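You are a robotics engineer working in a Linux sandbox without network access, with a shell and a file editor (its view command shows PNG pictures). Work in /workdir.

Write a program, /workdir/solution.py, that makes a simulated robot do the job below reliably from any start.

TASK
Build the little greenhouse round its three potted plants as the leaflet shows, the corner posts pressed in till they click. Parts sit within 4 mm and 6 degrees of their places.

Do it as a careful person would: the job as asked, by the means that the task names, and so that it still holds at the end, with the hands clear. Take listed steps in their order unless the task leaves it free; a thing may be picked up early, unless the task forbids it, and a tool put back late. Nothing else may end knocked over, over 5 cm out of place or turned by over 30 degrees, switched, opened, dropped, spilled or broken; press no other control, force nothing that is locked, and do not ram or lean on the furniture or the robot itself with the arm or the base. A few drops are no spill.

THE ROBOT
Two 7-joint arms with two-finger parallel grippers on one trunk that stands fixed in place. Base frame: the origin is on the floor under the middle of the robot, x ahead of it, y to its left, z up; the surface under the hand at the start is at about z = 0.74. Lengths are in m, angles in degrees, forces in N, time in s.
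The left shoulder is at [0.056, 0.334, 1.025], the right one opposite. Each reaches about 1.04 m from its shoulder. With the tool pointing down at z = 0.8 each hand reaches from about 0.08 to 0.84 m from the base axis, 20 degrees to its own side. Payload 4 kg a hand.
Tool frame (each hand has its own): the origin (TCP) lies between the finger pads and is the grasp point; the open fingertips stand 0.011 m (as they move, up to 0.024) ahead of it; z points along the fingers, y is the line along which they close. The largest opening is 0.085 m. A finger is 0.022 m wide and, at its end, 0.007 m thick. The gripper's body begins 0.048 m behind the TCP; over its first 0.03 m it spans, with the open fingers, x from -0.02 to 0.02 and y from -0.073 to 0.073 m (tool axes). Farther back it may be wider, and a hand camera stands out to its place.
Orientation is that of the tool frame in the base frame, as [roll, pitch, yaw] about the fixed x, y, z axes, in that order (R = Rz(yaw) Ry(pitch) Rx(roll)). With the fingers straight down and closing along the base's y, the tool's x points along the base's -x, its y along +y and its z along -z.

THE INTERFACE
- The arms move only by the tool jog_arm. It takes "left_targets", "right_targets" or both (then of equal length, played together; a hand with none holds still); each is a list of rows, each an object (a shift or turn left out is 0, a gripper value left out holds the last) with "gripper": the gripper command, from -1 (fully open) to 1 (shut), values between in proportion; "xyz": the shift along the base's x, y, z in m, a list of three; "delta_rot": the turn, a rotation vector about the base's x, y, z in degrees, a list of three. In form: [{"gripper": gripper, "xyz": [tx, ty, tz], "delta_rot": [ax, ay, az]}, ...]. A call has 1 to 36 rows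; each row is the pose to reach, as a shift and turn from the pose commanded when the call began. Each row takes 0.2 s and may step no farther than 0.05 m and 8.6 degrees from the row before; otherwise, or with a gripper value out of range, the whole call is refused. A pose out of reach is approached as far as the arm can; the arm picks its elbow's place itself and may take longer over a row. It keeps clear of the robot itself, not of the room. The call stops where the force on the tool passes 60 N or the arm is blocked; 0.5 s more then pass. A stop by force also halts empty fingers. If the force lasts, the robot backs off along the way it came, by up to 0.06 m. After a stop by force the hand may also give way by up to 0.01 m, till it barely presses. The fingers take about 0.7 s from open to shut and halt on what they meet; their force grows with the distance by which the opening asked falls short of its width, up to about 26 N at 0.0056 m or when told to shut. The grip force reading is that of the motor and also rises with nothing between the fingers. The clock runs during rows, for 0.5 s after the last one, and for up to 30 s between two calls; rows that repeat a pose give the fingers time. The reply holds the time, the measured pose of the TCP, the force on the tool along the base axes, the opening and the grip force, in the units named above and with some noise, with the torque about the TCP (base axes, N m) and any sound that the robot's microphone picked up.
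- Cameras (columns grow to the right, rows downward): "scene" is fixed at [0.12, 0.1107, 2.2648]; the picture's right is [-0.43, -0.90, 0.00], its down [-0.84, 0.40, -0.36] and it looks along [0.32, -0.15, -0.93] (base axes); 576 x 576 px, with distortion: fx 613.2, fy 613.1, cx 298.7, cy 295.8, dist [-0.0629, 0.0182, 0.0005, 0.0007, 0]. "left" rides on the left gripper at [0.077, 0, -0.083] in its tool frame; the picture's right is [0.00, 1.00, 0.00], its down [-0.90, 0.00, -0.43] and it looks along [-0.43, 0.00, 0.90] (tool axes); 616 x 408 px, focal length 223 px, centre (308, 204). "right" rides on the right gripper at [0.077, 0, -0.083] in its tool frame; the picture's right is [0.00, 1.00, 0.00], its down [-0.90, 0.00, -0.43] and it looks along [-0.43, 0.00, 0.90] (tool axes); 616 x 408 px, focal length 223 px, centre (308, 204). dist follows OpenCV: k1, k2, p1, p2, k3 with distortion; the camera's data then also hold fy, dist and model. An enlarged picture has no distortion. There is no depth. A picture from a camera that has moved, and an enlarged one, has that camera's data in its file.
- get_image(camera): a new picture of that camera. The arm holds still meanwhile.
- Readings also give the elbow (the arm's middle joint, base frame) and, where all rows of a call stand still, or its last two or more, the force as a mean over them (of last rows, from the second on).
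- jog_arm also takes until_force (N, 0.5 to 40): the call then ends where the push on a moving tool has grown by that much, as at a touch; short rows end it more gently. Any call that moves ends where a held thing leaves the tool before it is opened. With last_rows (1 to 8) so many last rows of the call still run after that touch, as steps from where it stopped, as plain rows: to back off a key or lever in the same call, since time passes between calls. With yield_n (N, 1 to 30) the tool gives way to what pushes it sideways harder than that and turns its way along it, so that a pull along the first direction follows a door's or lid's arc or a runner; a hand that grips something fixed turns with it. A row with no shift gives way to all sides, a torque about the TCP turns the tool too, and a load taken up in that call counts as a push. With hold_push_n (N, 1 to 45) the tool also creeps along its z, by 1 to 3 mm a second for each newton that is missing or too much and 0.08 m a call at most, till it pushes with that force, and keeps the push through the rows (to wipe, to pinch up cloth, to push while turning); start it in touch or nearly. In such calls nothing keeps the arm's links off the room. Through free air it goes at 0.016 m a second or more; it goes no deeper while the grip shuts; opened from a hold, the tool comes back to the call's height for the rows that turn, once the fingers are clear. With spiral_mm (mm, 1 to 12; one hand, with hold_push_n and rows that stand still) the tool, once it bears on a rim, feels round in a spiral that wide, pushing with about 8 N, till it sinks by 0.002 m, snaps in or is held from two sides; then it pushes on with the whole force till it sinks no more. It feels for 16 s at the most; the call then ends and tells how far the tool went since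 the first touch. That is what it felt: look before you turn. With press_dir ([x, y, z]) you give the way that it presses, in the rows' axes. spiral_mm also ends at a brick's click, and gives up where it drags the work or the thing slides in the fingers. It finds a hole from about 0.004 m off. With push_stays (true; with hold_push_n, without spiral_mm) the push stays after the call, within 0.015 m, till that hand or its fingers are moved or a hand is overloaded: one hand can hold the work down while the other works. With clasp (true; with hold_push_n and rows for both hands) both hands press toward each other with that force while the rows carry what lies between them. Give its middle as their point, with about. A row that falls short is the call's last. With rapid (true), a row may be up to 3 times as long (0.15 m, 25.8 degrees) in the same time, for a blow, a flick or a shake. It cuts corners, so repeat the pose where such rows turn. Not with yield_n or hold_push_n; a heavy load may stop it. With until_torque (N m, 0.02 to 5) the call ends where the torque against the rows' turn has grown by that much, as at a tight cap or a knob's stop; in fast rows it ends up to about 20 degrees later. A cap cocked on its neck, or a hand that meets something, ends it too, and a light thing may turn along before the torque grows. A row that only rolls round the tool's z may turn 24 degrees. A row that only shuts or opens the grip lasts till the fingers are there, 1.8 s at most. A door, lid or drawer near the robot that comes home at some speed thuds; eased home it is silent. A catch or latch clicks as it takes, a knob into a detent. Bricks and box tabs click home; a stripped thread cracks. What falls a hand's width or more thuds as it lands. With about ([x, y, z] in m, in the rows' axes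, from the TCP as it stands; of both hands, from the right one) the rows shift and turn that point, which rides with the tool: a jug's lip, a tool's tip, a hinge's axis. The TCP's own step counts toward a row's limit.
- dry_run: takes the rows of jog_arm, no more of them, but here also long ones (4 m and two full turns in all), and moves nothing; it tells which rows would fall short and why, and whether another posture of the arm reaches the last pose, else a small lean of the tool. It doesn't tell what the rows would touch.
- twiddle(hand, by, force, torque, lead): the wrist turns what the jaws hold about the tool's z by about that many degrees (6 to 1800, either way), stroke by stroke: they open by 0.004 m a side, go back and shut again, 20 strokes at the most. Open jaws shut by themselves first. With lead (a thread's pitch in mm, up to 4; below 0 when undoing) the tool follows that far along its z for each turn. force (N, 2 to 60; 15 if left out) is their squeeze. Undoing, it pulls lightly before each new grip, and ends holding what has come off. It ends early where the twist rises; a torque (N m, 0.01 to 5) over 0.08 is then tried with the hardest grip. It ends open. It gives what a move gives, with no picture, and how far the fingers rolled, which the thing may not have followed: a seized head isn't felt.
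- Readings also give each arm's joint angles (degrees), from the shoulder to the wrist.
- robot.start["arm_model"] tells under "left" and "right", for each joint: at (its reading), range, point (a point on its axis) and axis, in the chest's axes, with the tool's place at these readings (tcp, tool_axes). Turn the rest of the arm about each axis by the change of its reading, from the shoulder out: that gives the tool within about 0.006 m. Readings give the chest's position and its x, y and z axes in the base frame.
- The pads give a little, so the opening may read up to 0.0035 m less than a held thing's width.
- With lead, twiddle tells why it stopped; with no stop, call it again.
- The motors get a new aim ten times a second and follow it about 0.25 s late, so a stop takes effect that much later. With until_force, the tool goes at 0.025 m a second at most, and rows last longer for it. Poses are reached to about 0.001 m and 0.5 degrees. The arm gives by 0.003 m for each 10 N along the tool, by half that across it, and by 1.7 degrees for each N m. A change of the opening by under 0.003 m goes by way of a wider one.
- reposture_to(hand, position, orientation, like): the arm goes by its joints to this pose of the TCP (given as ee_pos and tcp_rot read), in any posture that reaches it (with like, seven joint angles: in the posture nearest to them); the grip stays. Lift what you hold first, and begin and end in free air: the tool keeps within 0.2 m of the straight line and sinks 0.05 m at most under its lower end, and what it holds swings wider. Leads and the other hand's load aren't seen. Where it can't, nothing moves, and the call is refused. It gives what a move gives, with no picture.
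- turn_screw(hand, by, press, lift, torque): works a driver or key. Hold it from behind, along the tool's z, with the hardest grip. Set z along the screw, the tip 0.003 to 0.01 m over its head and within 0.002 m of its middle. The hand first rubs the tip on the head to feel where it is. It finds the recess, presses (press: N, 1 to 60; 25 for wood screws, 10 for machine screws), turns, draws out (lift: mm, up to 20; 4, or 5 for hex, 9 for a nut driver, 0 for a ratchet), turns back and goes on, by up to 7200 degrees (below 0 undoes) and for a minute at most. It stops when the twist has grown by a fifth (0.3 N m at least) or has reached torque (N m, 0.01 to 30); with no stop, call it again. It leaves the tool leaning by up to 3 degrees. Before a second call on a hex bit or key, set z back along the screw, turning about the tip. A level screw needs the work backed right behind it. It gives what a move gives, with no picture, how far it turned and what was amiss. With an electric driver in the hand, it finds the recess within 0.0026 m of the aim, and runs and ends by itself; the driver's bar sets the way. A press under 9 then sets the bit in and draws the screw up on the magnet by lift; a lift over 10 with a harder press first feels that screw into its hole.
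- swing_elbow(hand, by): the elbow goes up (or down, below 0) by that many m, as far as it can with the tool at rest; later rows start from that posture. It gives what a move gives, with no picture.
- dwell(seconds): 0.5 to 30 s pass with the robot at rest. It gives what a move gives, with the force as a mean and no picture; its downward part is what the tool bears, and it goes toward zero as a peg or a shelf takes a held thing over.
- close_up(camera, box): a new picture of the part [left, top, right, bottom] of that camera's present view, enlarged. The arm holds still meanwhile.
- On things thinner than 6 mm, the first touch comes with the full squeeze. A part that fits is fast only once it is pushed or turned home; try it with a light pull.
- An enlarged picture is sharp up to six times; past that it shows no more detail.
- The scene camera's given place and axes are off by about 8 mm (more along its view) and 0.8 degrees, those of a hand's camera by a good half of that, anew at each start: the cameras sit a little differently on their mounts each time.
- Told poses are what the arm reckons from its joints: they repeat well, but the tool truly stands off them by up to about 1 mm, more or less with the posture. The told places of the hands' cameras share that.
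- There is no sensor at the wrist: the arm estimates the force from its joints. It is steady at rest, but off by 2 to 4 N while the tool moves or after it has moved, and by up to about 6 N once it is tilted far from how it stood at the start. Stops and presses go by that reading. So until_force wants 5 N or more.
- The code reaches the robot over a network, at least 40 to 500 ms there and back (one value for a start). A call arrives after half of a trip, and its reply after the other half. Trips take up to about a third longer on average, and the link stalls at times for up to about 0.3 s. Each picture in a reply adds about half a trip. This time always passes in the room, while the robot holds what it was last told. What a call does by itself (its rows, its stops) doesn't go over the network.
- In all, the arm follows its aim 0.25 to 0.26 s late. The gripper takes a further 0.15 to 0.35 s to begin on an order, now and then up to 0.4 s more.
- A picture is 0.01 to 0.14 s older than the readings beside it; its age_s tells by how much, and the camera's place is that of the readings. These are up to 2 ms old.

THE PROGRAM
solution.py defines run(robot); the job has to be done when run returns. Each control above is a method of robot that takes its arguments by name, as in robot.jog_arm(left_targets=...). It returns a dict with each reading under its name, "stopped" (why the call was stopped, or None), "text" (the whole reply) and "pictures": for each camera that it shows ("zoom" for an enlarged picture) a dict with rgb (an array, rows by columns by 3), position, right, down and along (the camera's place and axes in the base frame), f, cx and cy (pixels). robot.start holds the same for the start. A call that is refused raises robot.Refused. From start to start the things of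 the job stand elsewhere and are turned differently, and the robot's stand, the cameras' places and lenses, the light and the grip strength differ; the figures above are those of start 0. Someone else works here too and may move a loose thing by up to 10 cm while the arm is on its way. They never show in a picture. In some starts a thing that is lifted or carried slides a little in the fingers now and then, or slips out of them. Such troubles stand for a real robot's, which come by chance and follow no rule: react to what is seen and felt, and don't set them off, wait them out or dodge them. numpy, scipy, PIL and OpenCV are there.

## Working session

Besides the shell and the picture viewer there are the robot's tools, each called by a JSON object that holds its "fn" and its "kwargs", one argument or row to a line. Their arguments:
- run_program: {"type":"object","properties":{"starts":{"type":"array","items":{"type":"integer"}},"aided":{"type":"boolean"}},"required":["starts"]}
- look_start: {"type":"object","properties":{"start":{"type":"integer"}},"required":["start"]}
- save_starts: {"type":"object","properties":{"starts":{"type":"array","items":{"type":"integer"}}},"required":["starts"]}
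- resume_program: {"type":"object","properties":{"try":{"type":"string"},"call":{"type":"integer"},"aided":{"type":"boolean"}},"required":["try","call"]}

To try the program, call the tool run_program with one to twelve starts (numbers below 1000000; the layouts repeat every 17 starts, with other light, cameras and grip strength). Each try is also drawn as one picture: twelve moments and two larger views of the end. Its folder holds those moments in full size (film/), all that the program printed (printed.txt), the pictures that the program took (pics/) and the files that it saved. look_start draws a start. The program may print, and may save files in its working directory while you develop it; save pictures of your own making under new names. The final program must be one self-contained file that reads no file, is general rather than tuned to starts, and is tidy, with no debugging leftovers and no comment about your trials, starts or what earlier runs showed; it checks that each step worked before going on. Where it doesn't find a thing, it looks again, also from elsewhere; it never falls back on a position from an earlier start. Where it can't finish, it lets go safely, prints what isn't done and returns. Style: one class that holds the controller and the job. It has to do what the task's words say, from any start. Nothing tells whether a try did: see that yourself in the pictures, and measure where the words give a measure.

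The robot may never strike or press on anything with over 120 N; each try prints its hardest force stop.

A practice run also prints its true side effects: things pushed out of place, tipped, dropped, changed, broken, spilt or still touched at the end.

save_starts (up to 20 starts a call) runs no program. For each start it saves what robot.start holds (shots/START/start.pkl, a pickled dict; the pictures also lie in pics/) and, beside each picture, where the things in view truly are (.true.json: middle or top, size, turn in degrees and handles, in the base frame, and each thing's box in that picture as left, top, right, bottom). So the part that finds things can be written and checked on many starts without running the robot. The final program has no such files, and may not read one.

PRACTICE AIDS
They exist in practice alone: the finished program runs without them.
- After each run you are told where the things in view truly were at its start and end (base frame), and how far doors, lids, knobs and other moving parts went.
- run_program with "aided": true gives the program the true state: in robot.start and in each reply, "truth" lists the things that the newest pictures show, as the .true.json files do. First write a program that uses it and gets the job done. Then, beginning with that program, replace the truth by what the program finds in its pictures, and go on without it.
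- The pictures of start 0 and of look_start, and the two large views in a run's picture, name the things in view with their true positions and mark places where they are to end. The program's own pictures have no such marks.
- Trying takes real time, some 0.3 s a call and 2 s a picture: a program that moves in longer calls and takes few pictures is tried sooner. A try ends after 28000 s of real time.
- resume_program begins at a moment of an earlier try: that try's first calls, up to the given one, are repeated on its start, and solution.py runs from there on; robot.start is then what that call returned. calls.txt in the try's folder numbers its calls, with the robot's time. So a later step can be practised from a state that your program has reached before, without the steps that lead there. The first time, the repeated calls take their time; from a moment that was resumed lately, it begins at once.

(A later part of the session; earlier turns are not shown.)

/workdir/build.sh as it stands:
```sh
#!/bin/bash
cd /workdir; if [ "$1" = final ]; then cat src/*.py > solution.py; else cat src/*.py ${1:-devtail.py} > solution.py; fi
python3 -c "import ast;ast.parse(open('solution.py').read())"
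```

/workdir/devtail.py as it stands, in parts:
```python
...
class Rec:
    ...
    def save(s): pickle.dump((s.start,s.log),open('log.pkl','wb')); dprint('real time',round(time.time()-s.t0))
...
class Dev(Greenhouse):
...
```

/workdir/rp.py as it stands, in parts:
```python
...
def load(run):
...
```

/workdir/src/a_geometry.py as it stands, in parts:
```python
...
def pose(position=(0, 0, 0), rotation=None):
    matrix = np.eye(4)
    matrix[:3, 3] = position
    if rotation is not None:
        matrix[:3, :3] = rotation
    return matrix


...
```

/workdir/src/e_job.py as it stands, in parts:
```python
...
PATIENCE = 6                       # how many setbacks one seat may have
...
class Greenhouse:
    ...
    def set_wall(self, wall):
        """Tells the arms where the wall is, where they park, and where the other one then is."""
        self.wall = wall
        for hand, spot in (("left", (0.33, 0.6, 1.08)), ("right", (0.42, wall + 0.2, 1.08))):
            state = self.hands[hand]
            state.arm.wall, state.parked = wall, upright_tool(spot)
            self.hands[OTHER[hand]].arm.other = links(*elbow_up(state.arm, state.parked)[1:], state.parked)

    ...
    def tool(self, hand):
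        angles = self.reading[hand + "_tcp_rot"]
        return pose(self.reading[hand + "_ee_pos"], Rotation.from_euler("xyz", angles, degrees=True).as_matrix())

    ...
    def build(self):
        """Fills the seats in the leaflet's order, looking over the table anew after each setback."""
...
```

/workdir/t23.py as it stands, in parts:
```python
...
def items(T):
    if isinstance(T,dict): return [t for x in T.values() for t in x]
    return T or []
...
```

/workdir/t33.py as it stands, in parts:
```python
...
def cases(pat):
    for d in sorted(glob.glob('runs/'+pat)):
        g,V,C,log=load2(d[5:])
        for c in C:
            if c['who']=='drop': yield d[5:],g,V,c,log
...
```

View /workdir/v/a.png

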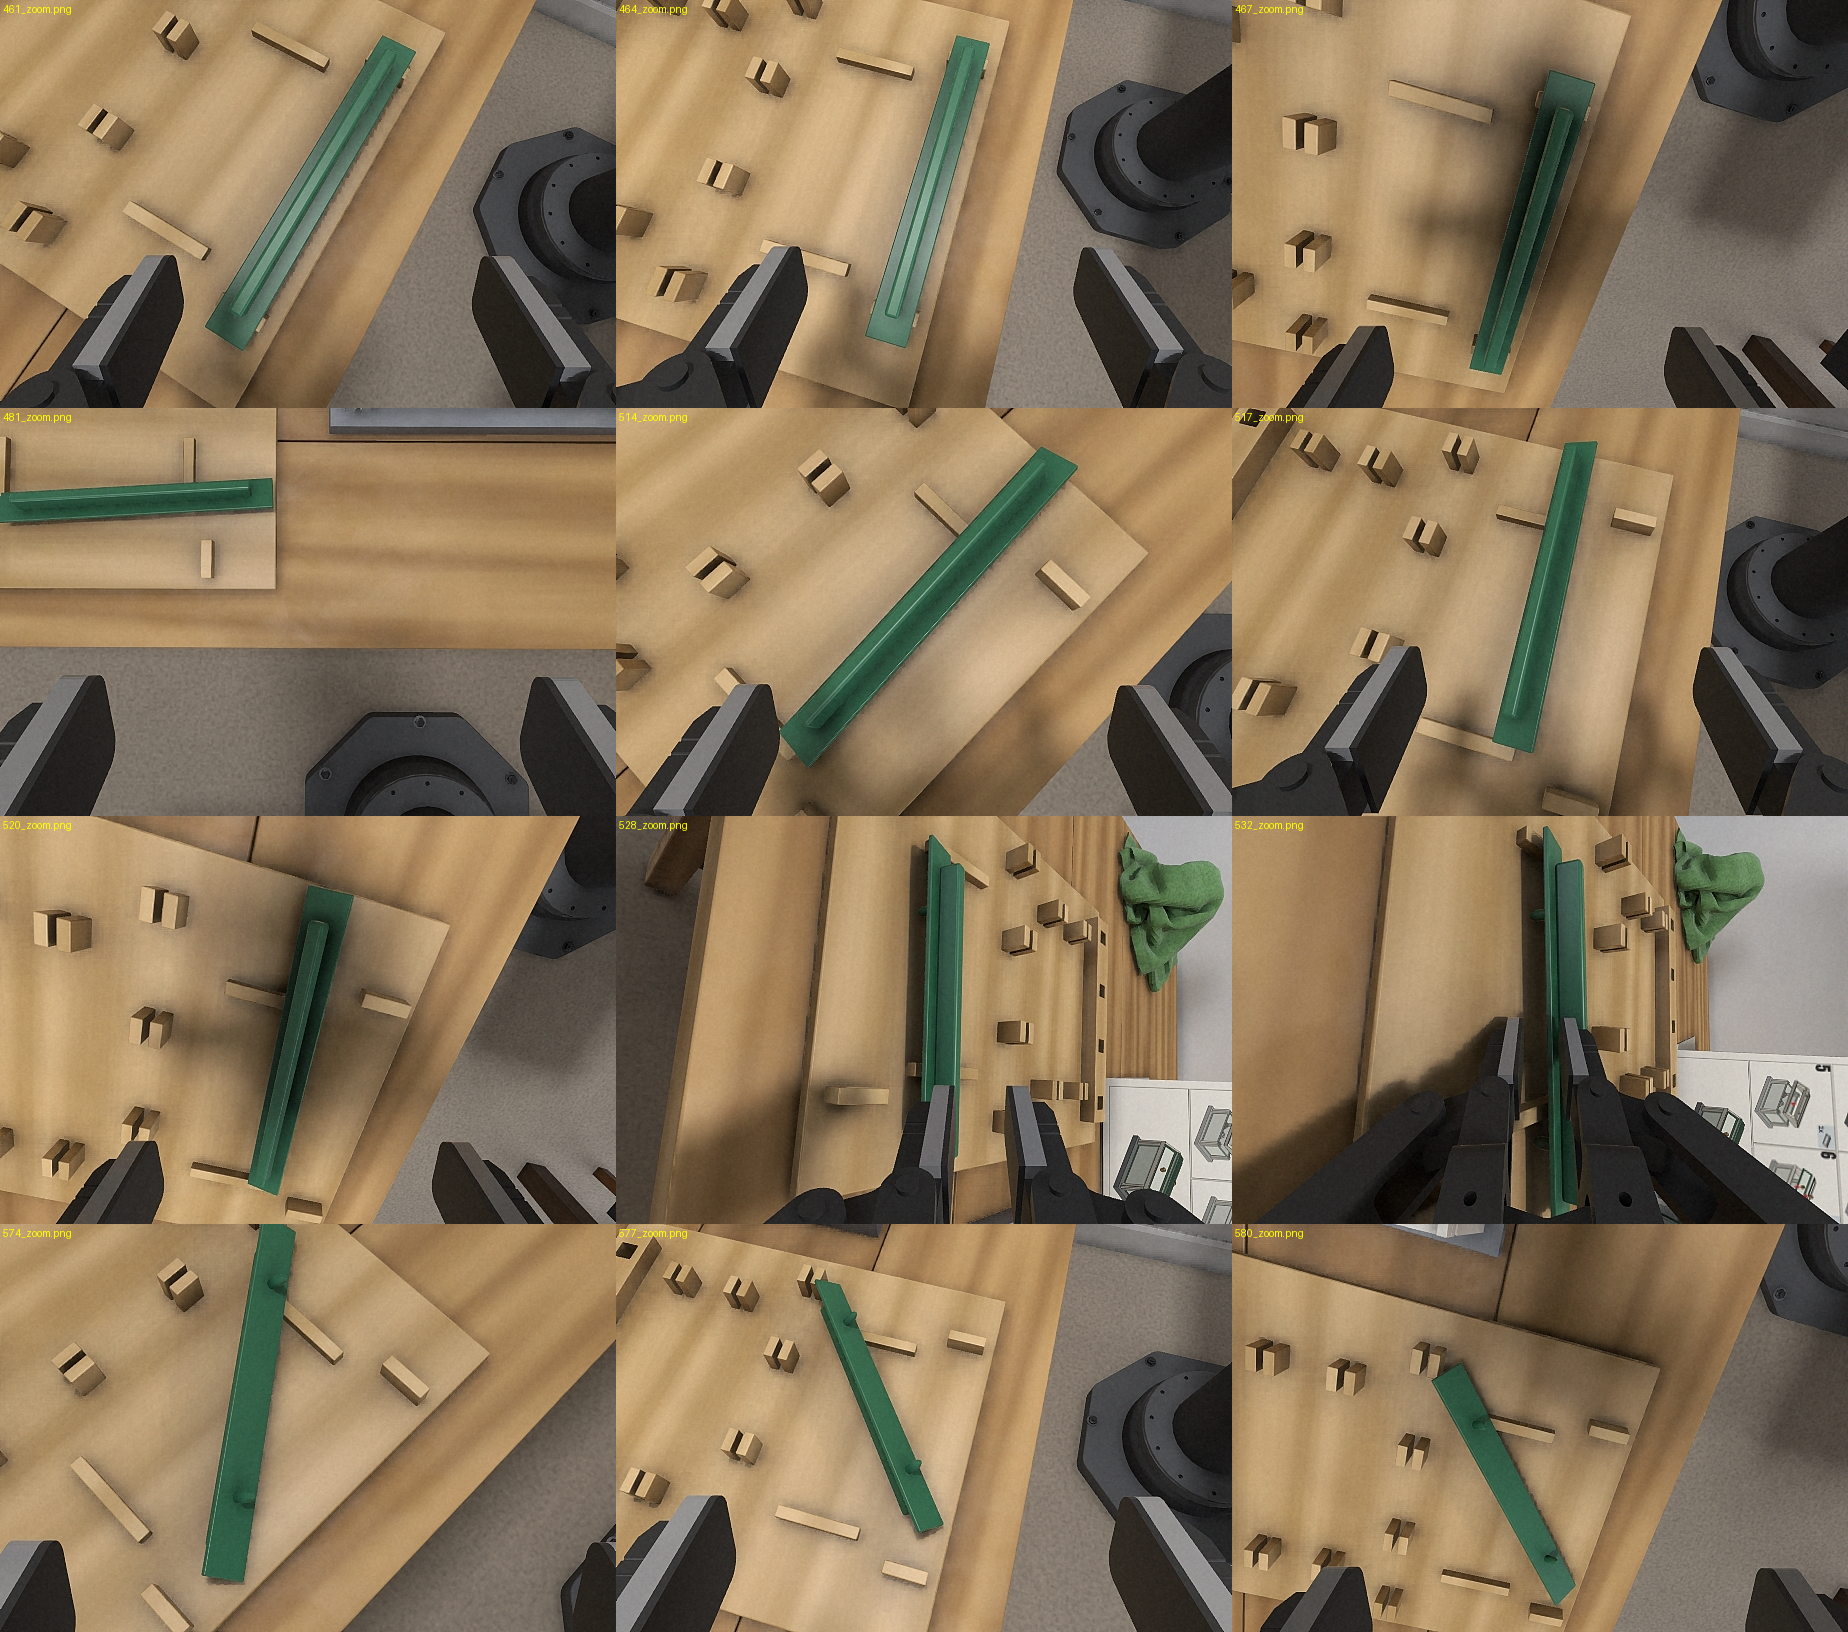

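```bash
cd /workdir && ./build.sh && sed -n '474,493p' runs/022_start305/calls.txt
```

```text
474 780.3 s jog_arm
475 781.8 s jog_arm
476 784.3 s reposture_to
477 798.3 s reposture_to
478 799.6 s jog_arm
479 800.5 s jog_arm
480 800.6 s close_up
481 802.1 s jog_arm
482 805.4 s jog_arm
483 806.3 s jog_arm
484 806.5 s close_up
485 807.5 s jog_arm
486 808.8 s jog_arm
487 810.7 s jog_arm
488 813.3 s jog_arm
489 815.0 s jog_arm
490 817.8 s jog_arm
491 823.6 s jog_arm
492 828.0 s jog_arm
493 828.9 s jog_arm
```

{"fn": "run_program", "kwargs": {
  "starts": [305],
  "aided": true
}}

```text
start 305: the program ran to its end; ended at 767 s after 457 calls; force stops 0; side effects: none; picture: runs/023_start305/film.png
truly, at the start (base frame, m): potted ruby houseleek middle [0.539, -0.323, 0.782], turned -170.0 degrees; potted white ghost plant middle [0.509, 0.076, 0.774], turned 127.0 degrees; potted golden sedum middle [0.493, 0.0, 0.774], turned -98.0 degrees; long wall pane middle [0.679, 0.38, 0.795], turned -90.0 degrees; long wall pane middle [0.729, 0.38, 0.795], turned -90.0 degrees; short wall pane middle [0.629, 0.45, 0.795], turned -90.0 degrees; short wall pane middle [0.629, 0.31, 0.795], turned -90.0 degrees; roof frame middle [0.773, -0.233, 0.771], turned -94.0 degrees; roof pane middle [0.565, 0.38, 0.766], turned -90.0 degrees; roof pane middle [0.61, -0.205, 0.766], turned -90.0 degrees; ridge cap middle [0.502, 0.38, 0.765], turned -90.0 degrees; corner post middle [0.783, 0.47, 0.809], turned -90.0 degrees; corner post middle [0.783, 0.41, 0.809], turned -90.0 degrees; corner post middle [0.783, 0.35, 0.809], turned -90.0 degrees; corner post middle [0.783, 0.29, 0.809], turned -90.0 degrees; greenhouse roof board middle [0.645, -0.205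, 0.748], turned -90.0 degrees
truly, at the end (base frame, m): potted ruby houseleek middle [0.676, 0.145, 0.795], turned -80.0 degrees; potted white ghost plant middle [0.675, 0.085, 0.796], turned 157.0 degrees; potted golden sedum middle [0.675, 0.025, 0.796], turned -38.0 degrees; long wall pane middle [0.73, 0.084, 0.808], turned -90.0 degrees; long wall pane middle [0.62, 0.085, 0.808], turned -90.0 degrees; short wall pane middle [0.675, -0.015, 0.808], turned 180.0 degrees; short wall pane middle [0.676, 0.186, 0.808], turned 180.0 degrees; roof frame middle [0.675, 0.085, 0.879], turned -90.0 degrees; roof pane middle [0.713, 0.087, 0.887], turned -90.0 degrees; roof pane middle [0.637, 0.085, 0.887], turned -90.0 degrees; ridge cap middle [0.675, 0.085, 0.904], turned 90.0 degrees; corner post middle [0.73, -0.015, 0.806], turned -90.0 degrees; corner post middle [0.73, 0.185, 0.806], turned -90.0 degrees; corner post middle [0.62, -0.015, 0.806], turned -90.0 degrees; corner post middle [0.62, 0.185, 0.806], turned -90.0 degrees; greenhouse roof board middle [0.645, -0.205, 0.748], turned -90.0 degrees
The greenhouse is built.
```

```bash
cd /workdir && cat mkdrop.sh; cat droptail.py; cat droptail2.txt | head -60; grep -n "wall" runs/023_start305/dev.txt | head -2; tail -22 runs/023_start305/dev.txt | cut -c1-200
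```

```text
#!/bin/bash
cd /workdir; (sed '/^import sys/,$d' devtail.py; echo "WHICH=lambda r: $1"; cat droptail2.txt) > droptail.py; ./build.sh droptail.py


# ---- dev
import pickle,time,builtins
_out=open('dev.txt','w')
def dprint(*a): builtins.print(*a,file=_out,flush=True)
class Rec:
    def __init__(s,robot): s._r=robot; s.start=robot.start; s.Refused=robot.Refused; s.log=[]; s.t0=time.time()
    def __getattr__(s,name):
        def call(**kw):
            try: r=getattr(s._r,name)(**kw)
            except s.Refused as e: s.log.append((name,kw,str(e))); dprint('  REFUSED',name,e); raise
            s.log.append((name,kw,{**r,'pictures':{k:{a:b for a,b in p.items() if a!='rgb'} for k,p in r['pictures'].items()}}))
            x=[l for l in r['text'].split('\n') if not l.startswith(('left_','right_','chest','time_s')) and 'joints allow' not in l and 'stops so far' not in l] if name!='close_up' else []
            if x or name not in('jog_arm','close_up'): dprint(f'  #{len(s.log)} t={r.get("time_s")}',name,x)
            return r
        return call
    def save(s): pickle.dump((s.start,s.log),open('log.pkl','wb')); dprint('real time',round(time.time()-s.t0))
_K={'potted ruby houseleek':'pot','potted white ghost plant':'pot','potted golden sedum':'pot','long wall pane':'long pane','short wall pane':'short pane','roof frame':'frame','roof pane':'roof pane','ridge cap':'cap','corner post':'post','slate base':'base'}
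np.set_printoptions(precision=1,suppress=True,linewidth=200)
_S=np.array([1000]*3+[57.3]*3)
_fit_pose=fit_pose
_fits=[]
def fit_pose(shape,guess,views,sigma,blockers=()):
    f=_fit_pose(shape,guess,views,sigma,blockers); f.guess=guess; _fits.append(f); del _fits[:-12]; return f
class Dev(Greenhouse):
    def tag(s): return f'#{len(s.robot.log)} t={s.reading["time_s"]:.0f}'
    def find_wall(s): super().find_wall(); dprint(s.tag(),'survey wall',s.wall)
    def examine(s,part):
        before=part.pose
        try: super().examine(part)
        finally:
            n=len(s.robot.log); V=[i+1 for i in range(n) if s.robot.log[i][0]=='close_up'][-3:]
            s.robot.cases.append(dict(who='examine',kind=part.kind,guess=before,calls=V,others=[(p.kind,p.pose,p.placed) for p in s.parts if p is not part],mounts={h:(x.mount,x.gain) for h,x in s.hands.items()}))
            dprint(s.tag(),'survey examine',part.kind,[(round(tilt(f.pose)),round(f.quality*100),round(f.agreement*100)) for f in _fits[-1-len(KINDS[part.kind].alike):]],s.err(part,Record(truth=[t for i in V for t in s.robot.log[i-1][2].get('truth') or []])))
    def look(s,hand,points,margin=.015,lenience=.45):
        v=super().look(hand,points,margin,lenience); v.call=len(s.robot.log); v.truth=s.robot.log[-1][2].get('truth'); v.track=offset(s.hands[hand].goal,v.tool)*_S; return v
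    def err(s,part,view):
        T=view.truth or []
        if isinstance(T,dict): T=[t for x in T.values() for t in x]
        c=s.shapes[part.kind].corners; m=carry(part.pose,(c.min(0)+c.max(0))/2)
        t=min([t for t in T if _K.get(t['name'])==part.kind],key=lambda t:np.linalg.norm(m-t['centre']),default=None)
        if not t: return ''
        per=360/KINDS[part.kind].turns
        return f"err {(m-t['centre'])*1000} yaw {(heading(part.pose)-t['yaw']+per/2)%per-per/2 if part.kind!='pot' else 0:.1f} tilt {tilt(part.pose):.1f}/{t['tilt']}"
    def measure(s,part,views,sigma,yaws=(0,)):
        before=part.pose; who=sys._getframe(1).f_code.co_name
        s.robot.cases.append(dict(who=who,kind=part.kind,guess=before,sigma=sigma,yaws=yaws,calls=[v.call for v in views],others=[(p.kind,p.pose,p.placed) for p in s.parts if p is not part],mounts={h:(x.mount,x.gain) for h,x in s.hands.items()}))
        try: super().measure(part,views,sigma,yaws)
        finally: dprint(f'  {who} #{views[-1].call} n{len(views)} q {max(f.quality for f in _fits[-len(yaws):]):.2f} step {offset(before,part.pose)*_S} {s.err(part,views[-1])} track {views[-1].track}')
    def measure_hold(s,views):
        view=views[0]; st=s.hands[view.hand]; part=st.load; before=part.pose
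        for f in _fits[-len(views):]: dprint(f'    site q {f.quality:.2f} {offset(f.guess,f.pose)*_S}')
        s.robot.cases.append(dict(who='aim',kind=part.kind,guess=before,sigma=None,yaws=None,calls=[v.call for v in views],cameras=[v.camera for v in views],others=[(p.kind,p.pose,p.placed) for p in s.parts if p is not part],mounts={h:(x.mount,x.gain) for h,x in s.hands.items()}))
        try: super().measure_hold(views)
        finally: dprint(f'  aim #{view.call} n{len(views)} q {max(f.quality for f in _fits[-7:]):.2f} step {offset(before,part.pose)*_S} {s.err(part,view)} track {view.track} qs',[round(f.agreement*100) for f in _fits[-7:]])
    def plan(s,seat):
        p=super().plan(seat); dprint(f'{s.tag()} {seat.name}: {p.hand} cost {p.cost:.1f} lean {tilt(p.way.grasp@DOWN):.0f} yaw {swing_and_yaw(p.start@p.way.swing@p.way.grasp)[1]:.0f}>{swing_and_yaw(p.end@p.way.grasp)[1]:.0f}{f" SKEW {tilt(p.way.swing):.0f}" if tilt(p.way.swing)>1 else ""} from {p.start[:3,3]*1000} {"" if p.final else "STAGE"}'); return p
    def take(s,hand,part,way):
        try: super().take(hand,part,way)
        finally:
            if tilt(way.swing)>1: dprint('  SCOOP',[(r[hand+'_finger_gap'],r[hand+'_wrist_force'],r['stopped']) for n,k,r in s.robot.log[-5:] if n=='jog_arm' and isinstance(r,dict)])
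    def sight(s,hand,seat,points):
        s.seen=super().sight(hand,seat,points); return s.seen
    def inspect(s,hand,seat,part,place):
        try: super().inspect(hand,seat,part,place)
        finally:
            m=pose(s.shapes[part.kind].corners.mean(0)); V=s.seen[0]
            dprint(f'  inspect #{V[0].call} {part.kind} n{len(V)} q',[round(f.quality*100) for f in _fits[-2:]],'a',[round(f.agreement*100) for f in _fits[-2:]],'off',offset(s.seen[1]@place@m,part.pose@m)*_S,s.err(part,V[0]))
    def press(s,hand,home,kind):
        r=super().press(hand,home,kind); dprint(f'    rest {(s.tool(hand)-home)[:3,3]*1000} F {s.reading[hand+"_wrist_force"]} {s.sounds} {"" if r else "FAILED"}'); return r
    def survey(s):
        super().survey(); dprint(s.tag(),'survey',' '.join(f'{p.kind}{(p.pose[:3,3]*1000).round().astype(int)}' for p in s.parts if not p.placed))
    def recover(s,seat): dprint(s.tag(),"SETBACK",sys.exc_info()[1]); super().recover(seat)
WHICH=lambda r: [int(r.integers(7,11))]

class Dropper(Dev):
    """drops parts once on their way, and goes on past seats that fail"""
    def jog(s,hand,rows,gap=None,**o):
        k=getattr(s,'drop',None)
        if k is None or not s.hands[hand].load or len(rows)<6: return super().jog(hand,rows,gap,**o)
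        k=max(3,min(33,int(k*len(rows)))); dprint('DROP at row',k,'of',len(rows))
        s.drop=None; st=s.hands[hand]; rows=(rows+rows[-1:]*3)[:k+3]
        g=1-2*(s.gap(hand)+.008)/.085
        T=[{"xyz":(r-st.goal)[:3,3].tolist(),"gripper":1.0 if i<k-2 else g,"delta_rot":(rotvec(r[:3,:3]@st.goal[:3,:3].T)/DEG).tolist()} for i,r in enumerate(rows)]
        s.reading=s.robot.jog_arm(**{hand+'_targets':T}); st.gap=0
        s.reading=s.robot.jog_arm(**{hand+'_targets':[{"gripper":1.0}]*3}); st.goal=s.tool(hand)
        return True
    def put(s,hand,seat,place):
        if any(seat is x for x in s.todo):
            s.todo=[x for x in s.todo if x is not seat]; s.drop=s.rng.uniform(.35,.9)
        super().put(hand,seat,place)
    def survey(s):
        super().survey()
        L=[r.get('truth') or [] for n,k,r in s.robot.log[-30:] if isinstance(r,dict)]
        T={tuple(t['centre']):t for l in L for t in l if t['name'] in _K and t['tilt']>8}
        dprint('TILTED',[(t['name'][:10],t['centre'],t['tilt']) for t in T.values()],'FOUND',[(p.kind,carry(p.pose,s.shapes[p.kind].corners.mean(0)).round(3).tolist(),round(tilt(p.pose))) for p in s.parts if not p.placed and tilt(p.pose)>8])
    def overviews(s):
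        s.V=super().overviews(); return s.V
    def look_round(s,spot,points,margin,away,lenience):
        V=super().look_round(spot,points,margin,away,lenience)
        if not lenience: s.robot.cases.append(dict(who='drop',kind=s.fall.kind,guess=pose(spot),fall=s.fall,calls=[v.call for v in s.V+V],others=[(p.kind,p.pose,p.placed) for p in s.parts],mounts={h:(x.mount,x.gain) for h,x in s.hands.items()}))
        return V
    def build(s):
        s.rng=np.random.default_rng(int(s.robot.start['pictures']['scene']['rgb'].sum()))
        s.todo=[s.seats[i] for i in WHICH(s.rng)]; surveyed=False
        for seat in s.seats:
            setbacks=0
            if not s.todo and not getattr(s,'open',0): break
            s.open=any(seat is x for x in s.todo)
            while not seat.part and setbacks<5:
                try:
                    if not surveyed: s.survey(); surveyed=True
                    s.advance(seat)
                except (Setback,s.robot.Refused) as e:
                    setbacks+=1; surveyed=False; s.recover(seat)
            if s.open or not seat.part: print(seat.name,'ok' if seat.part else 'LOST',setbacks); dprint('RESULT',seat.name,bool(seat.part),setbacks)
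            s.open=0
            if not seat.part and seat.kind!='pot': break
import sys
def run(robot):
    robot=Rec(robot); robot.cases=[]
    try: Dropper(robot).build()
    finally: robot.save(); pickle.dump(robot.cases,open('cases.pkl','wb'))

class Dropper(Dev):
    """drops parts once on their way, and goes on past seats that fail"""
    def jog(s,hand,rows,gap=None,**o):
        k=getattr(s,'drop',None)
        if k is None or not s.hands[hand].load or len(rows)<6: return super().jog(hand,rows,gap,**o)
        k=max(3,min(33,int(k*len(rows)))); dprint('DROP at row',k,'of',len(rows))
        s.drop=None; st=s.hands[hand]; rows=(rows+rows[-1:]*3)[:k+3]
        g=1-2*(s.gap(hand)+.008)/.085
        T=[{"xyz":(r-st.goal)[:3,3].tolist(),"gripper":1.0 if i<k-2 else g,"delta_rot":(rotvec(r[:3,:3]@st.goal[:3,:3].T)/DEG).tolist()} for i,r in enumerate(rows)]
        s.reading=s.robot.jog_arm(**{hand+'_targets':T}); st.gap=0
        s.reading=s.robot.jog_arm(**{hand+'_targets':[{"gripper":1.0}]*3}); st.goal=s.tool(hand)
        return True
    def put(s,hand,seat,place):
        if any(seat is x for x in s.todo):
            s.todo=[x for x in s.todo if x is not seat]; s.drop=s.rng.uniform(.35,.9)
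        super().put(hand,seat,place)
    def survey(s):
        super().survey()
        L=[r.get('truth') or [] for n,k,r in s.robot.log[-30:] if isinstance(r,dict)]
        T={tuple(t['centre']):t for l in L for t in l if t['name'] in _K and t['tilt']>8}
        dprint('TILTED',[(t['name'][:10],t['centre'],t['tilt']) for t in T.values()],'FOUND',[(p.kind,carry(p.pose,s.shapes[p.kind].corners.mean(0)).round(3).tolist(),round(tilt(p.pose))) for p in s.parts if not p.placed and tilt(p.pose)>8])
    def overviews(s):
        s.V=super().overviews(); return s.V
    def look_round(s,spot,points,margin,away,lenience):
        V=super().look_round(spot,points,margin,away,lenience)
        if not lenience: s.robot.cases.append(dict(who='drop',kind=s.fall.kind,guess=pose(spot),fall=s.fall,calls=[v.call for v in s.V+V],others=[(p.kind,p.pose,p.placed) for p in s.parts],mounts={h:(x.mount,x.gain) for h,x in s.hands.items()}))
        return V
    def build(s):
        s.rng=np.random.default_rng(int(s.robot.start['pictures']['scene']['rgb'].sum()))
        s.todo=[s.seats[i] for i in WHICH(s.rng)]; surveyed=False
        for seat in s.seats:
            setbacks=0
            if not s.todo and not getattr(s,'open',0): break
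            s.open=any(seat is x for x in s.todo)
            while not seat.part and setbacks<5:
                try:
                    if not surveyed: s.survey(); surveyed=True
                    s.advance(seat)
                except (Setback,s.robot.Refused) as e:
                    setbacks+=1; surveyed=False; s.recover(seat)
            if s.open or not seat.part: print(seat.name,'ok' if seat.part else 'LOST',setbacks); dprint('RESULT',seat.name,bool(seat.part),setbacks)
            s.open=0
            if not seat.part and seat.kind!='pot': break
import sys
def run(robot):
    robot=Rec(robot); robot.cases=[]
    try: Dropper(robot).build()
    finally: robot.save(); pickle.dump(robot.cases,open('cases.pkl','wb'))
1:#4 t=8 survey wall -0.5349999999999998
76:#216 t=366 right wall pane: left cost 1.6 lean 12 yaw 90>-0 from [630.9 449.2 748.7] 
  aim #401 n1 q 0.97 step [-0.2  0.6  0.9  0.1 -0.1 -0.6] err [0.1 0.  0.1] yaw -0.6 tilt 23.7/24 track [0. 0. 0. 0. 0. 0.] qs [48, 48, 44, 34, 27, 24, 48]
    site q 0.92 [ 0.4 -0.3  0.5 -0.   0.   0.1]
  aim #404 n1 q 0.95 step [-0.   0.1  0.   0.3 -0.   0. ] err [-0.3  0.1 -0.8] yaw 0.4 tilt 23.9/24 track [0. 0. 0. 0. 0. 0.] qs [47, 47, 42, 31, 22, 12, 47]
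  #406 t=676.4 jog_arm ["stopped in row 12 (right hand): the force on the tool changed by as much as was asked; the commanded pose now lies on the row's line, as far along as the tool got"]
    rest [ 1.6  0.2 -0.7] F [1.1, -1.2, 1.9]  
  inspect #411 roof pane n1 q [95, 95] a [39, 38] off [-1.6  1.5  0.6 -1.  -0.1 -0. ] err [ 0.2 -0.9  0.3] yaw -0.0 tilt 25.0/25
#420 t=695 survey examine cap [(0, 100, 44), (98, 52, 19), (49, 47, 31), (45, 77, 32), (98, 50, 18)] err [ 0.5 -0.6 -0.4] yaw -0.1 tilt 0.3/0
#420 t=695 ridge cap: left cost 2.8 lean 30 yaw 90>-90 from [502.5 379.4 762.3] 
  #423 t=706.1 reposture_to []
  reach_for #427 n1 q 0.95 step [0.5 0.4 0.2 0.7 0.3 0.1] err [ 0.2 -0.1 -0.2] yaw 0.1 tilt 0.5/0 track [0. 0. 0. 0. 0. 0.]
  reach_for #431 n1 q 0.95 step [-0.3 -0.   0.1 -0.1  0.1 -0.2] err [ 0.2 -0.4 -0. ] yaw -0.1 tilt 0.5/0 track [0. 0. 0. 0. 0. 0.]
  reach_for #431 n2 q 0.95 step [-0.1 -0.   0.   0.  -0.2  0.1] err [ 0.2 -0.5 -0. ] yaw -0.0 tilt 0.4/0 track [0. 0. 0. 0. 0. 0.]
    site q 0.87 [ 0.1 -0.3  0.2 -0.   0.   0. ]
    site q 0.99 [ 1.   0.4  0.3  0.  -0.   0.1]
  aim #439 n2 q 0.91 step [-0.6 -0.1 -0.2 -0.1 -0.1 -0.2] err [ 0.3 -0.6 -1. ] yaw -0.3 tilt 0.2/0 track [0. 0. 0. 0. 0. 0.] qs [38, 38, 39, 21, 21, 18, 38]
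    site q 0.91 [ 0.2 -0.4  0.4 -0.   0.   0.1]
    site q 0.83 [ 1.   0.3  0.2  0.  -0.   0.1]
  aim #444 n2 q 0.92 step [-0.5 -0.   0.3 -0.1 -0.2 -0.1] err [-0.2  0.  -0.8] yaw -0.3 tilt 0.2/0 track [0. 0. 0. 0. 0. 0.] qs [39, 39, 39, 22, 18, 18, 39]
  #448 t=749.2 jog_arm ["stopped in row 11 (left hand): the force on the tool changed by as much as was asked; the commanded pose now lies on the row's line, as far along as the tool got"]
    rest [ 0.2  0.3 -0.3] F [0.8, -0.1, 2.3]  
  inspect #453 cap n2 q [88, 77] a [36, 34] off [-0.1  0.1  0.1 -0.9 -0.2 -0.3] err [ 0.7 -0.3 -1. ] yaw -0.2 tilt 0.9/0
real time 960
```

```bash
cd /workdir && (sed '/^import sys/,$d' devtail.py; cat <<'E'
import sys
def run(robot):
    now=robot.start
    robot=Rec(robot); robot.cases=[]
    start,_=pickle.load(open('/workdir/runs/023_start305/log.pkl','rb')); C=pickle.load(open('/workdir/runs/023_start305/cases.pkl','rb'))[-1]
    robot.start=start
    g=Dev(robot); g.set_wall(-0.535)
    g.reading=robot.dwell(seconds=0.5)
    for h,x in g.hands.items(): x.mount,x.gain=C['mounts'][h]; x.goal=g.tool(h)
    g.parts=[Record(kind=k,pose=p,placed=True,plant=None,examined=False) for k,p,pl in C['others']]
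    g.base=g.parts[0]; g.table=g.base.pose[2,3]-0.022
    for s in g.seats[:-1]: s.part=True
    global PATIENCE; PATIENCE=2
    try: g.build()
    finally: robot.save(); pickle.dump(robot.cases,open('cases.pkl','wb'))
E
) > restail.py && ./build.sh restail.py && python3 -c "
import pickle;C=pickle.load(open('runs/023_start305/cases.pkl','rb'))[-1];print([(k,pl) for k,p,pl in C['others']])"
```

```text
[('base', True), ('frame', True), ('post', True), ('post', True), ('post', True), ('post', True), ('pot', True), ('pot', True), ('pot', True), ('roof pane', True), ('roof pane', True), ('long pane', True), ('long pane', True), ('short pane', True), ('short pane', True)]
```

{"fn": "resume_program", "kwargs": {
  "try": "022_start305",
  "call": 473,
  "aided": true
}}

```text
start 305: the program ran to its end; ended at 943 s after 105 calls; force stops 0; side effects: none; picture: runs/024_start305/film.png
truly, at the start (base frame, m): potted ruby houseleek middle [0.539, -0.323, 0.782], turned -170.0 degrees; potted white ghost plant middle [0.509, 0.076, 0.774], turned 127.0 degrees; potted golden sedum middle [0.493, 0.0, 0.774], turned -98.0 degrees; long wall pane middle [0.679, 0.38, 0.795], turned -90.0 degrees; long wall pane middle [0.729, 0.38, 0.795], turned -90.0 degrees; short wall pane middle [0.629, 0.45, 0.795], turned -90.0 degrees; short wall pane middle [0.629, 0.31, 0.795], turned -90.0 degrees; roof frame middle [0.773, -0.233, 0.771], turned -94.0 degrees; roof pane middle [0.565, 0.38, 0.766], turned -90.0 degrees; roof pane middle [0.61, -0.205, 0.766], turned -90.0 degrees; ridge cap middle [0.502, 0.38, 0.765], turned -90.0 degrees; corner post middle [0.783, 0.47, 0.809], turned -90.0 degrees; corner post middle [0.783, 0.41, 0.809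], turned -90.0 degrees; corner post middle [0.783, 0.35, 0.809], turned -90.0 degrees; corner post middle [0.783, 0.29, 0.809], turned -90.0 degrees; greenhouse roof board middle [0.645, -0.205, 0.748], turned -90.0 degrees
truly, at the end (base frame, m): potted golden sedum middle [0.675, 0.025, 0.796], turned -158.0 degrees; long wall pane middle [0.73, 0.084, 0.808], turned -90.0 degrees; long wall pane middle [0.621, 0.085, 0.808], turned 90.0 degrees; short wall pane middle [0.676, -0.015, 0.808], turned 0.0 degrees; short wall pane middle [0.676, 0.185, 0.808], turned 180.0 degrees; roof frame middle [0.675, 0.085, 0.879], turned -90.0 degrees; roof pane middle [0.713, 0.087, 0.887], turned -90.0 degrees; roof pane middle [0.637, 0.086, 0.887], turned -90.0 degrees; ridge cap middle [0.658, 0.368, 0.763], turned -90.0 degrees; corner post middle [0.73, -0.015, 0.806], turned -90.0 degrees; corner post middle [0.62, 0.185, 0.806], turned -90.0 degrees; corner post middle [0.73, 0.185, 0.806], turned -89.0 degrees; corner post middle [0.62, -0.015, 0.806], turned -90.0 degrees; greenhouse roof board middle [0.645, -0.205, 0.748], turned -90.0 degrees
ridge cap: no hand can take it to its place
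ridge cap: the left arm could not change its posture
Not done: ridge cap
```

```bash
cd /workdir && cut -c1-420 runs/024_start305/dev.txt; python3 - <<'E'
import pickle,numpy as np
s,log=pickle.load(open('runs/024_start305/log.pkl','rb'))
for i,(n,k,r) in enumerate(log):
    if i>=len(log)-28:
        if isinstance(r,str): print(i+1,n,k,r); continue
        if n=='close_up': continue
        h='left'
        print(i+1,n,r['time_s'],len(k.get('left_targets',[])),r[h+'_ee_pos'],r[h+'_tcp_rot'],r[h+'_finger_gap'],r[h+'_joint angles'],r['stopped'])
E
```

```text
  #1 t=775.2 dwell []
#31 t=808 survey cap[545 346 758]
#40 t=824 survey examine cap [(5, 73, 28), (98, 45, 19), (49, 68, 29), (42, 62, 33), (104, 52, 20)] err [-1.3 -0.3 -9.4] yaw 0.4 tilt 41.7/19
#40 t=824 SETBACK no hand can take it to its place
  #53 t=848.4 reposture_to []
#73 t=866 survey cap[548 347 754]
#82 t=879 survey examine cap [(49, 70, 35), (46, 51, 33), (6, 74, 32), (97, 52, 22), (147, 79, 31)] err [  1.7  -0.2 -10.3] yaw 0.4 tilt 48.6/19
#82 t=879 ridge cap: left cost 15.6 lean 30 yaw 107>-90 from [548.4 345.9 751.1] 
  #85 t=889.9 reposture_to []
  #86 t=903.9 reposture_to []
  reach_for #89 n1 q 0.77 step [-2.3 -8.1 -4.3 -0.2  1.3 -0.2] err [10.4 -1.9 -7. ] yaw -0.7 tilt 48.7/19 track [0. 0. 0. 0. 0. 0.]
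  reach_for #93 n1 q 0.60 step [-0.  -1.2 -0.1  0.1  0.   1.2] err [-5.7 -6.9 -6.2] yaw -3.0 tilt 48.7/19 track [0. 0. 0. 0. 0. 0.]
  reach_for #93 n2 q 0.73 step [-0.1  1.1 -0.4 -0.   0.  -1.2] err [-6.1 -7.  -7.2] yaw -3.8 tilt 48.7/19 track [0. 0. 0. 0. 0. 0.]
  REFUSED reposture_to it found no way there; nothing moved
#98 t=920 SETBACK the left arm could not change its posture
  #99 t=921.7 jog_arm ['heard: thud']
  #103 t=938.7 reposture_to []
real time 191
78 jog_arm 875.6 1 [0.5257, 0.4161, 0.8583] [179.5, -44.9, -74.7] 0.0851 [-56.6, 52.1, -35.0, 92.6, -19.3, 56.2, 117.9] None
80 jog_arm 878.3 8 [0.5495, 0.3257, 0.8803] [-179.7, 0.2, -74.8] 0.0851 [-6.2, 34.5, -10.5, 91.8, 7.7, 54.2, 67.8] None
81 jog_arm 879.2 1 [0.5492, 0.3254, 0.88] [-179.8, 0.3, -74.9] 0.0851 [-6.2, 34.5, -10.6, 91.8, 7.7, 54.3, 67.9] None
83 jog_arm 885.8 23 [0.508, 0.3066, 0.9449] [-178.0, -4.0, 77.7] 0.0851 [26.6, 27.1, 31.0, 94.2, -10.3, 63.5, -71.5] None
84 jog_arm 887.4 4 [0.5004, 0.3023, 0.9562] [179.9, -5.4, 107.0] 0.0851 [33.0, 27.1, 38.8, 94.1, -12.4, 65.9, -99.1] None
85 reposture_to 889.9 0 [0.4999, 0.3035, 0.9562] [179.9, -5.0, 107.4] 0.0851 [8.5, 24.0, 2.9, 93.4, 3.8, 64.5, -114.9] None
86 reposture_to 903.9 0 [0.4828, 0.2817, 0.9461] [127.4, -19.1, 117.1] 0.0851 [41.1, 25.1, -2.0, 128.8, 78.2, 57.2, 145.0] None
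87 jog_arm 905.7 3 [0.4826, 0.2809, 0.8531] [127.6, -19.0, 116.6] 0.0173 [42.7, 40.8, 0.1, 131.9, 91.5, 54.2, 122.4] None
88 jog_arm 906.6 1 [0.4827, 0.2808, 0.8533] [127.6, -19.0, 116.6] 0.0173 [42.7, 40.8, 0.1, 131.9, 91.5, 54.2, 122.5] None
90 jog_arm 908.3 3 [0.4915, 0.2982, 0.8128] [127.9, -18.4, 115.5] 0.0173 [39.6, 47.8, 1.2, 133.5, 102.9, 53.8, 111.0] None
91 jog_arm 911.8 14 [0.5327, 0.3314, 0.7768] [127.8, -18.3, 115.4] 0.0173 [32.2, 54.2, 3.7, 129.9, 114.5, 53.1, 106.7] None
92 jog_arm 912.7 1 [0.5327, 0.3314, 0.7767] [127.9, -18.3, 115.4] 0.0173 [32.2, 54.2, 3.7, 129.9, 114.5, 53.1, 106.7] None
94 jog_arm 914.0 1 [0.5332, 0.3323, 0.7764] [127.4, -18.3, 115.6] 0.0173 [32.3, 54.6, 3.8, 129.9, 114.7, 53.6, 106.1] None
95 jog_arm 915.5 1 [0.5361, 0.3327, 0.7796] [126.7, -17.8, 116.0] 0.0045 [32.2, 54.5, 3.9, 129.9, 115.0, 54.1, 105.5] None
96 jog_arm 917.4 6 [0.5338, 0.3327, 0.805] [127.4, -18.3, 115.6] 0.0032 [32.6, 49.5, 4.4, 130.7, 112.2, 51.7, 110.9] None
97 jog_arm 920.0 9 [0.5332, 0.3328, 1.0488] [127.5, -18.3, 115.6] 0.0032 [33.3, 11.4, 4.8, 120.3, 72.4, 51.4, 174.1] None
98 reposture_to {'hand': 'left', 'position': [0.5, 0.21372697262783663, 1.1197433693765622], 'like': [11.735569485646106, 19.341753000992668, 0.0, 69.52027670919861, -4.888262706003628, 90.085219413735, 77.82678478125011], 'orientation': [180.0, -4.999999999999995, -89.61456614548739]} it found no way there; nothing moved
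99 jog_arm 921.7 2 [0.5331, 0.3328, 1.0488] [127.4, -18.3, 115.6] 0.0168 [33.4, 11.4, 4.8, 120.4, 72.6, 51.5, 174.0] None
100 jog_arm 925.0 6 [0.5336, 0.3323, 1.1085] [127.3, -18.3, 115.8] 0.0168 [-29.3, 43.7, -99.7, 111.9, 91.0, 109.6, 175.2] None
101 jog_arm 931.2 23 [0.5137, 0.3313, 1.1406] [-162.6, 16.6, -97.7] 0.0168 [-46.2, 27.9, -90.7, 86.0, 51.2, 88.4, 58.2] None
102 jog_arm 934.9 15 [0.4999, 0.3299, 1.1618] [-180.0, -5.0, 0.1] 0.0168 [-38.9, 24.5, -65.8, 68.0, 24.4, 95.8, -20.3] None
103 reposture_to 938.7 0 [0.4998, 0.3296, 1.1612] [-179.9, -5.1, 0.2] 0.0168 [-1.0, 13.8, -1.2, 69.6, 0.4, 91.5, -0.4] None
104 jog_arm 941.4 10 [0.3296, 0.6005, 1.0802] [-180.0, 0.2, -0.3] 0.0168 [-32.4, 9.8, 15.5, 89.6, -2.5, 81.2, 48.5] None
105 jog_arm 943.3 0 [0.3298, 0.6004, 1.0806] [-180.0, 0.2, -0.3] 0.0168 [-32.4, 9.7, 15.5, 89.6, -2.5, 81.2, 48.4] None
```

```bash
cd /workdir && cat devlib.py; cat cs.py; grep -l "examine" t*.py; cat t53.py
```

```text
import numpy as np, cv2, pickle
from scipy.spatial.transform import Rotation as Rot
np.set_printoptions(precision=4,suppress=True,linewidth=200)
R0=np.diag([1.,-1.,-1.])
def Rz(a): return Rot.from_euler('z',a,degrees=True).as_matrix()
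def Ry(a): return Rot.from_euler('y',a,degrees=True).as_matrix()
def Rx(a): return Rot.from_euler('x',a,degrees=True).as_matrix()
def ori(yaw,lean=0): return Rz(yaw)@R0@Ry(lean)   # lean>0: fingers point toward the camera side
CAMP=np.array([0.077,0,-0.083]); CAMA=np.array([-0.43,0,0.903])
def split(R):
    z=R[:,2]; ax=np.cross([0,0,-1.],z); s=np.linalg.norm(ax)
    sw=ax/s*np.arctan2(s,-z[2]) if s>1e-9 else np.zeros(3)
    x=Rot.from_rotvec(-sw).apply(R[:,0]); return sw,np.degrees(np.arctan2(x[1],x[0]))
def join(sw,yaw): return Rot.from_rotvec(sw).as_matrix()@Rz(yaw)@R0
class Dev:
    def __init__(s,robot):
        s.r=robot; s.last=robot.start; s.cmd={}; s.grip={'left':-1,'right':-1}; s.pics={}; s.yaw={}
        for h in ('left','right'):
            s.cmd[h]=s.pose(h); y=split(s.cmd[h][1])[1]; q7=s.last[h+'_joint angles'][6]*(-1 if h=='left' else 1)
            s.yaw[h]=y+360*round((q7-y)/360)
    def pose(s,h):
        return np.array(s.last[h+'_ee_pos']),Rot.from_euler('xyz',s.last[h+'_tcp_rot'],degrees=True).as_matrix()
    def move(s,h,p=None,R=None,grip=None,step=0.04,hold=0,v=False,**kw):
        p0,Ra=s.cmd[h]
        p=p0 if p is None else np.array(p,float); R=Ra if R is None else R
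        s0,y0=split(Ra); y0+=360*round((s.yaw[h]-y0)/360); s1,y1=split(R)
        n=int(max(1,np.ceil(np.linalg.norm(p-p0)/step),np.ceil(np.hypot(np.degrees(np.linalg.norm(s1-s0))*1.2,y1-y0)/7.5)))
        if grip is not None: s.grip[h]=grip
        rows=[]
        for k in range(1,n+1):
            t=k/n; Rk=join(s0+(s1-s0)*t,y0+(y1-y0)*t)
            rows.append((p0+(p-p0)*t,Rk))
        rows+=[rows[-1]]*hold
        while rows:
            part,rows=rows[:20 if len(rows)>30 or abs(y1-y0)>150 else 36],rows[20 if len(rows)>30 or abs(y1-y0)>150 else 36:]
            p0,Ra=s.cmd[h]
            T=[{'xyz':(a-p0).tolist(),'delta_rot':Rot.from_matrix(B@Ra.T).as_rotvec(degrees=True).tolist(),'gripper':s.grip[h]} for a,B in part]
            s.last=s.r.jog_arm(**{h+'_targets':T},**kw)
            s.cmd[h]=part[-1]
            q,Q=s.pose(h)
            if s.last['stopped'] or np.linalg.norm(q-part[-1][0])>0.01 or 'hold_push_n' in kw:
                s.cmd[h]=(q,Q if np.linalg.norm(Rot.from_matrix(Q@R.T).as_rotvec(degrees=True))>1.5 else R); v=True; break
        y=split(s.cmd[h][1])[1]; s.yaw[h]=y
        L=s.last
        print(h[0],'to',p.round(4),'err',((q-p)*1000).round(1),Rot.from_matrix(Q@R.T).as_rotvec(degrees=True).round(2),'F',L[h+'_wrist_force'],'gap',L[h+'_finger_gap'],'q',np.round(L[h+'_joint angles']),'elb',L[h+'_elbow'],L['stopped'])
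        if v: print('   ',[l for l in L['text'].split('\n') if not l.startswith(('left_','right_','chest','time_s'))])
        return s.last
    def aim(s,h,target,R,dist):
        return s.move(h,np.array(target)-R@CAMA*dist-R@CAMP,R,hold=1)
    def zoom(s,h,target,half,name):
        p,R=s.pose(h); c=p+R@CAMP
        d=R.T@(np.array(target)-c); z=d@CAMA
        u=308+223*d[1]/z; v=204+223*(d@np.array([-0.903,0,-0.43]))/z
        w=min(308,max(223*half/z,51)); hh=w*408/616
        u=np.clip(u,w,616-w); v=np.clip(v,hh,408-hh)
        box=[int(u-w),int(v-hh),int(u+w),int(v+hh)]
        r=s.r.close_up(camera=h,box=box); P=r['pictures']['zoom']
        cv2.imwrite(name+'.png',P['rgb'][:,:,::-1]); P=dict(P); P['tool']=(p,R); P['hand']=h; P['gap']=s.last[h+'_finger_gap']; P['truth']=r.get('truth'); s.pics[name]=P
        print('  ',name,box,P['f'],R.T@(P['position']-p),R.T@P['along'],R.T@P['right'])
    def view(s,h,target,R,dist,half,name):
        s.aim(h,target,R,dist); s.zoom(h,target,half,name)
    def save(s): pickle.dump(s.pics,open('pics.pkl','wb'))
def rodr(a,t):
    K=np.array([[0,-a[2],a[1]],[a[2],0,-a[0]],[-a[1],a[0],0]]); return np.eye(3)+np.sin(t)*K+(1-np.cos(t))*K@K
class Arm:
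    def __init__(s,start,h):
        m=start['arm_model'][h]; c=np.array(start['chest position'])
        s.q0=np.radians(m['at']); s.pt=np.array(m['point'])+c; s.ax=np.array(m['axis']); s.ax/=np.linalg.norm(s.ax,axis=1)[:,None]
        s.tcp=np.array(m['tcp'])+c; s.R=Rot.from_matrix(np.array(m['tool_axes']).T).as_matrix(); s.lim=np.radians(m['range'])
    def fk(s,q):
        R=np.eye(3);t=np.zeros(3);P=[];A=[]
        for i in range(7):
            P.append(R@s.pt[i]+t);A.append(R@s.ax[i])
            Q=rodr(s.ax[i],q[i]-s.q0[i]); t=t+R@(s.pt[i]-Q@s.pt[i]); R=R@Q
        p=R@s.tcp+t;P=np.array(P);A=np.array(A)
        return p,R@s.R,P,np.vstack([np.cross(A,p-P).T,A.T])
    def step(s,q,p,R,it=3,free=1):
        for _ in range(it):
            a,B,P,J=s.fk(q); e=np.r_[p-a,Rot.from_matrix(R@B.T).as_rotvec()]; J[:,2]*=free
            q=np.clip(q+J.T@np.linalg.solve(J@J.T+1e-4*np.eye(6),e),s.lim[:,0],s.lim[:,1])
        return q,np.linalg.norm(e[:3])+.1*np.linalg.norm(e[3:])
    def ik(s,p,R):
        q=np.radians([0,25,0,80,0,75,0.]); p0,Ra,_,_=s.fk(q); s0,y0=split(Ra); s1,y1=split(R)
        for t in np.linspace(0,1,9)[1:]: q,e=s.step(q,p0+(p-p0)*t,join(s0+(s1-s0)*t,y0+(y1-y0)*t),2,0)
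        return s.step(q,p,R,6,0)
def goto(s,h,p,R):
    if not hasattr(s,'arm'): s.arm={k:Arm(s.r.start,k) for k in('left','right')}
    p=np.array(p,float); q,e=s.arm[h].ik(p,R); t0=s.last['time_s']
    s.last=s.r.reposture_to(hand=h,position=p.tolist(),orientation=Rot.from_matrix(R).as_euler('xyz',degrees=True).tolist(),like=np.degrees(q).tolist())
    s.cmd[h]=(p,R); s.yaw[h]=split(R)[1]; a,Q=s.pose(h); L=s.last
    print(h[0],'goto',p.round(4),'err',((a-p)*1000).round(1),Rot.from_matrix(Q@R.T).as_rotvec(degrees=True).round(2),'ik',round(e,4),np.degrees(q).round(),'q',np.round(L[h+'_joint angles']),'gap',L[h+'_finger_gap'],'dt',round(L['time_s']-t0,1),L['stopped'])
Dev.goto=goto
def gap(g): return 1-2*g/0.085
# replay of recorded measure cases
import os; os.environ['OMP_NUM_THREADS']=os.environ['OPENBLAS_NUM_THREADS']='1'
from rp import *
cv2.setNumThreads(1)
def load2(run):
    d=f'/workdir/runs/{run}'; start,log=pickle.load(open(d+'/log.pkl','rb'))[:2]
    g=Greenhouse(Record(start=start)); files=sorted(glob.glob(d+'/pics/*_zoom.png'),key=lambda f:int(f.split('/')[-1].split('_')[0])); V={}
    for i,(n,k,r) in enumerate(log):
        if not isinstance(r,dict): continue
        if n=='close_up':
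            f=files.pop(0); h=k['camera']; P=r['pictures']['zoom']; tool=g.tool(h)
            V[i+1]=Record(hand=h,tool=tool,gap=g.gap(h),focal=P['f'],centre=np.array([P['cx'],P['cy']]),call=i+1,file=f,lenience=0,truth=r.get('truth'))
        elif 'left_ee_pos' in r: g.reading=r
    return g,V,pickle.load(open(d+'/cases.pkl','rb')),log
def setup(g,V,c):
    for h,(m,gain) in c['mounts'].items(): g.hands[h].mount,g.hands[h].gain=m,gain
    g.parts=[Record(kind=k,pose=T,placed=p,plant=None) for k,T,p in c['others']]; g.base=g.parts[0]; g.table=g.base.pose[2,3]-.022
    part=Record(kind=c['kind'],pose=c['guess'],placed=False,plant=None); g.parts.append(part); views=[]
    for n in c['calls']:
        v=Record(**vars(V[n])); v.rgb=cv2.imread(v.file)[:,:,::-1].copy(); v.gripper=(bulk(gripper_solids(v.gap)[:7]),v.tool); views.append(g.develop(v))
    return part,views
def mid(g,kind): c=g.shapes[kind].corners; return (c.min(0)+c.max(0))/2
def truth(g,kind,T,view):
    L=view.truth or []
    if isinstance(L,dict): L=[t for x in L.values() for t in x]
    m=carry(T,mid(g,kind))
    return min([t for t in L if KIND.get(t['name'])==kind],key=lambda t:np.linalg.norm(m-t['centre']),default=None)
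def err(g,kind,T,view):
    t=truth(g,kind,T,view)
    return (carry(T,mid(g,kind))-t['centre'])*1000 if t else np.full(3,np.nan)
def crop(im,v,pts,k,w=300,h=400):
    px=project(v,pts); m=np.clip((px.min(0)+px.max(0))/2*k,(w/2,h/2),(616*k-w/2,408*k-h/2)).astype(int)
    return im[m[1]-h//2:m[1]+h//2,m[0]-w//2:m[0]+w//2]
t26.py
# post yaw hypotheses in the first close look
from cs import *
def one(run):
    try: g,V,C,log=load2(run)
    except Exception as e: return []
    out=[]
    for c in C:
        if c["who"] in ("take","reach_for") and c['kind']=='post' and len(c['calls'])==1 and tilt(c['guess'])<10:
            part,views=setup(g,V,c); views[0].lenience=.45; t=truth(g,'post',c['guess'],views[0])
            first=len(c['yaws'])>1; ty=t['yaw'] if t else None; R=[]
            for yaw in (0,-15,15,-30,30,45):
                f=g.fit(part,part.pose@turn('z',yaw),views,c['sigma'] if first else c['sigma']*(1.5,1.5,1,1,1,4))
                R.append((yaw,heading(f.pose),f.quality,f.agreement,len(f.matches[0].points)))
            out.append((run,c['calls'][0],first,ty,heading(c['guess']),R))
    return out
if __name__=='__main__':
    from multiprocessing import Pool
    runs=[d[5:] for p in sys.argv[1:] for d in sorted(glob.glob('runs/'+p))]
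    pickle.dump(sum(Pool(2).map(one,runs,1),[]),open('v/t53.pkl','wb'))
```

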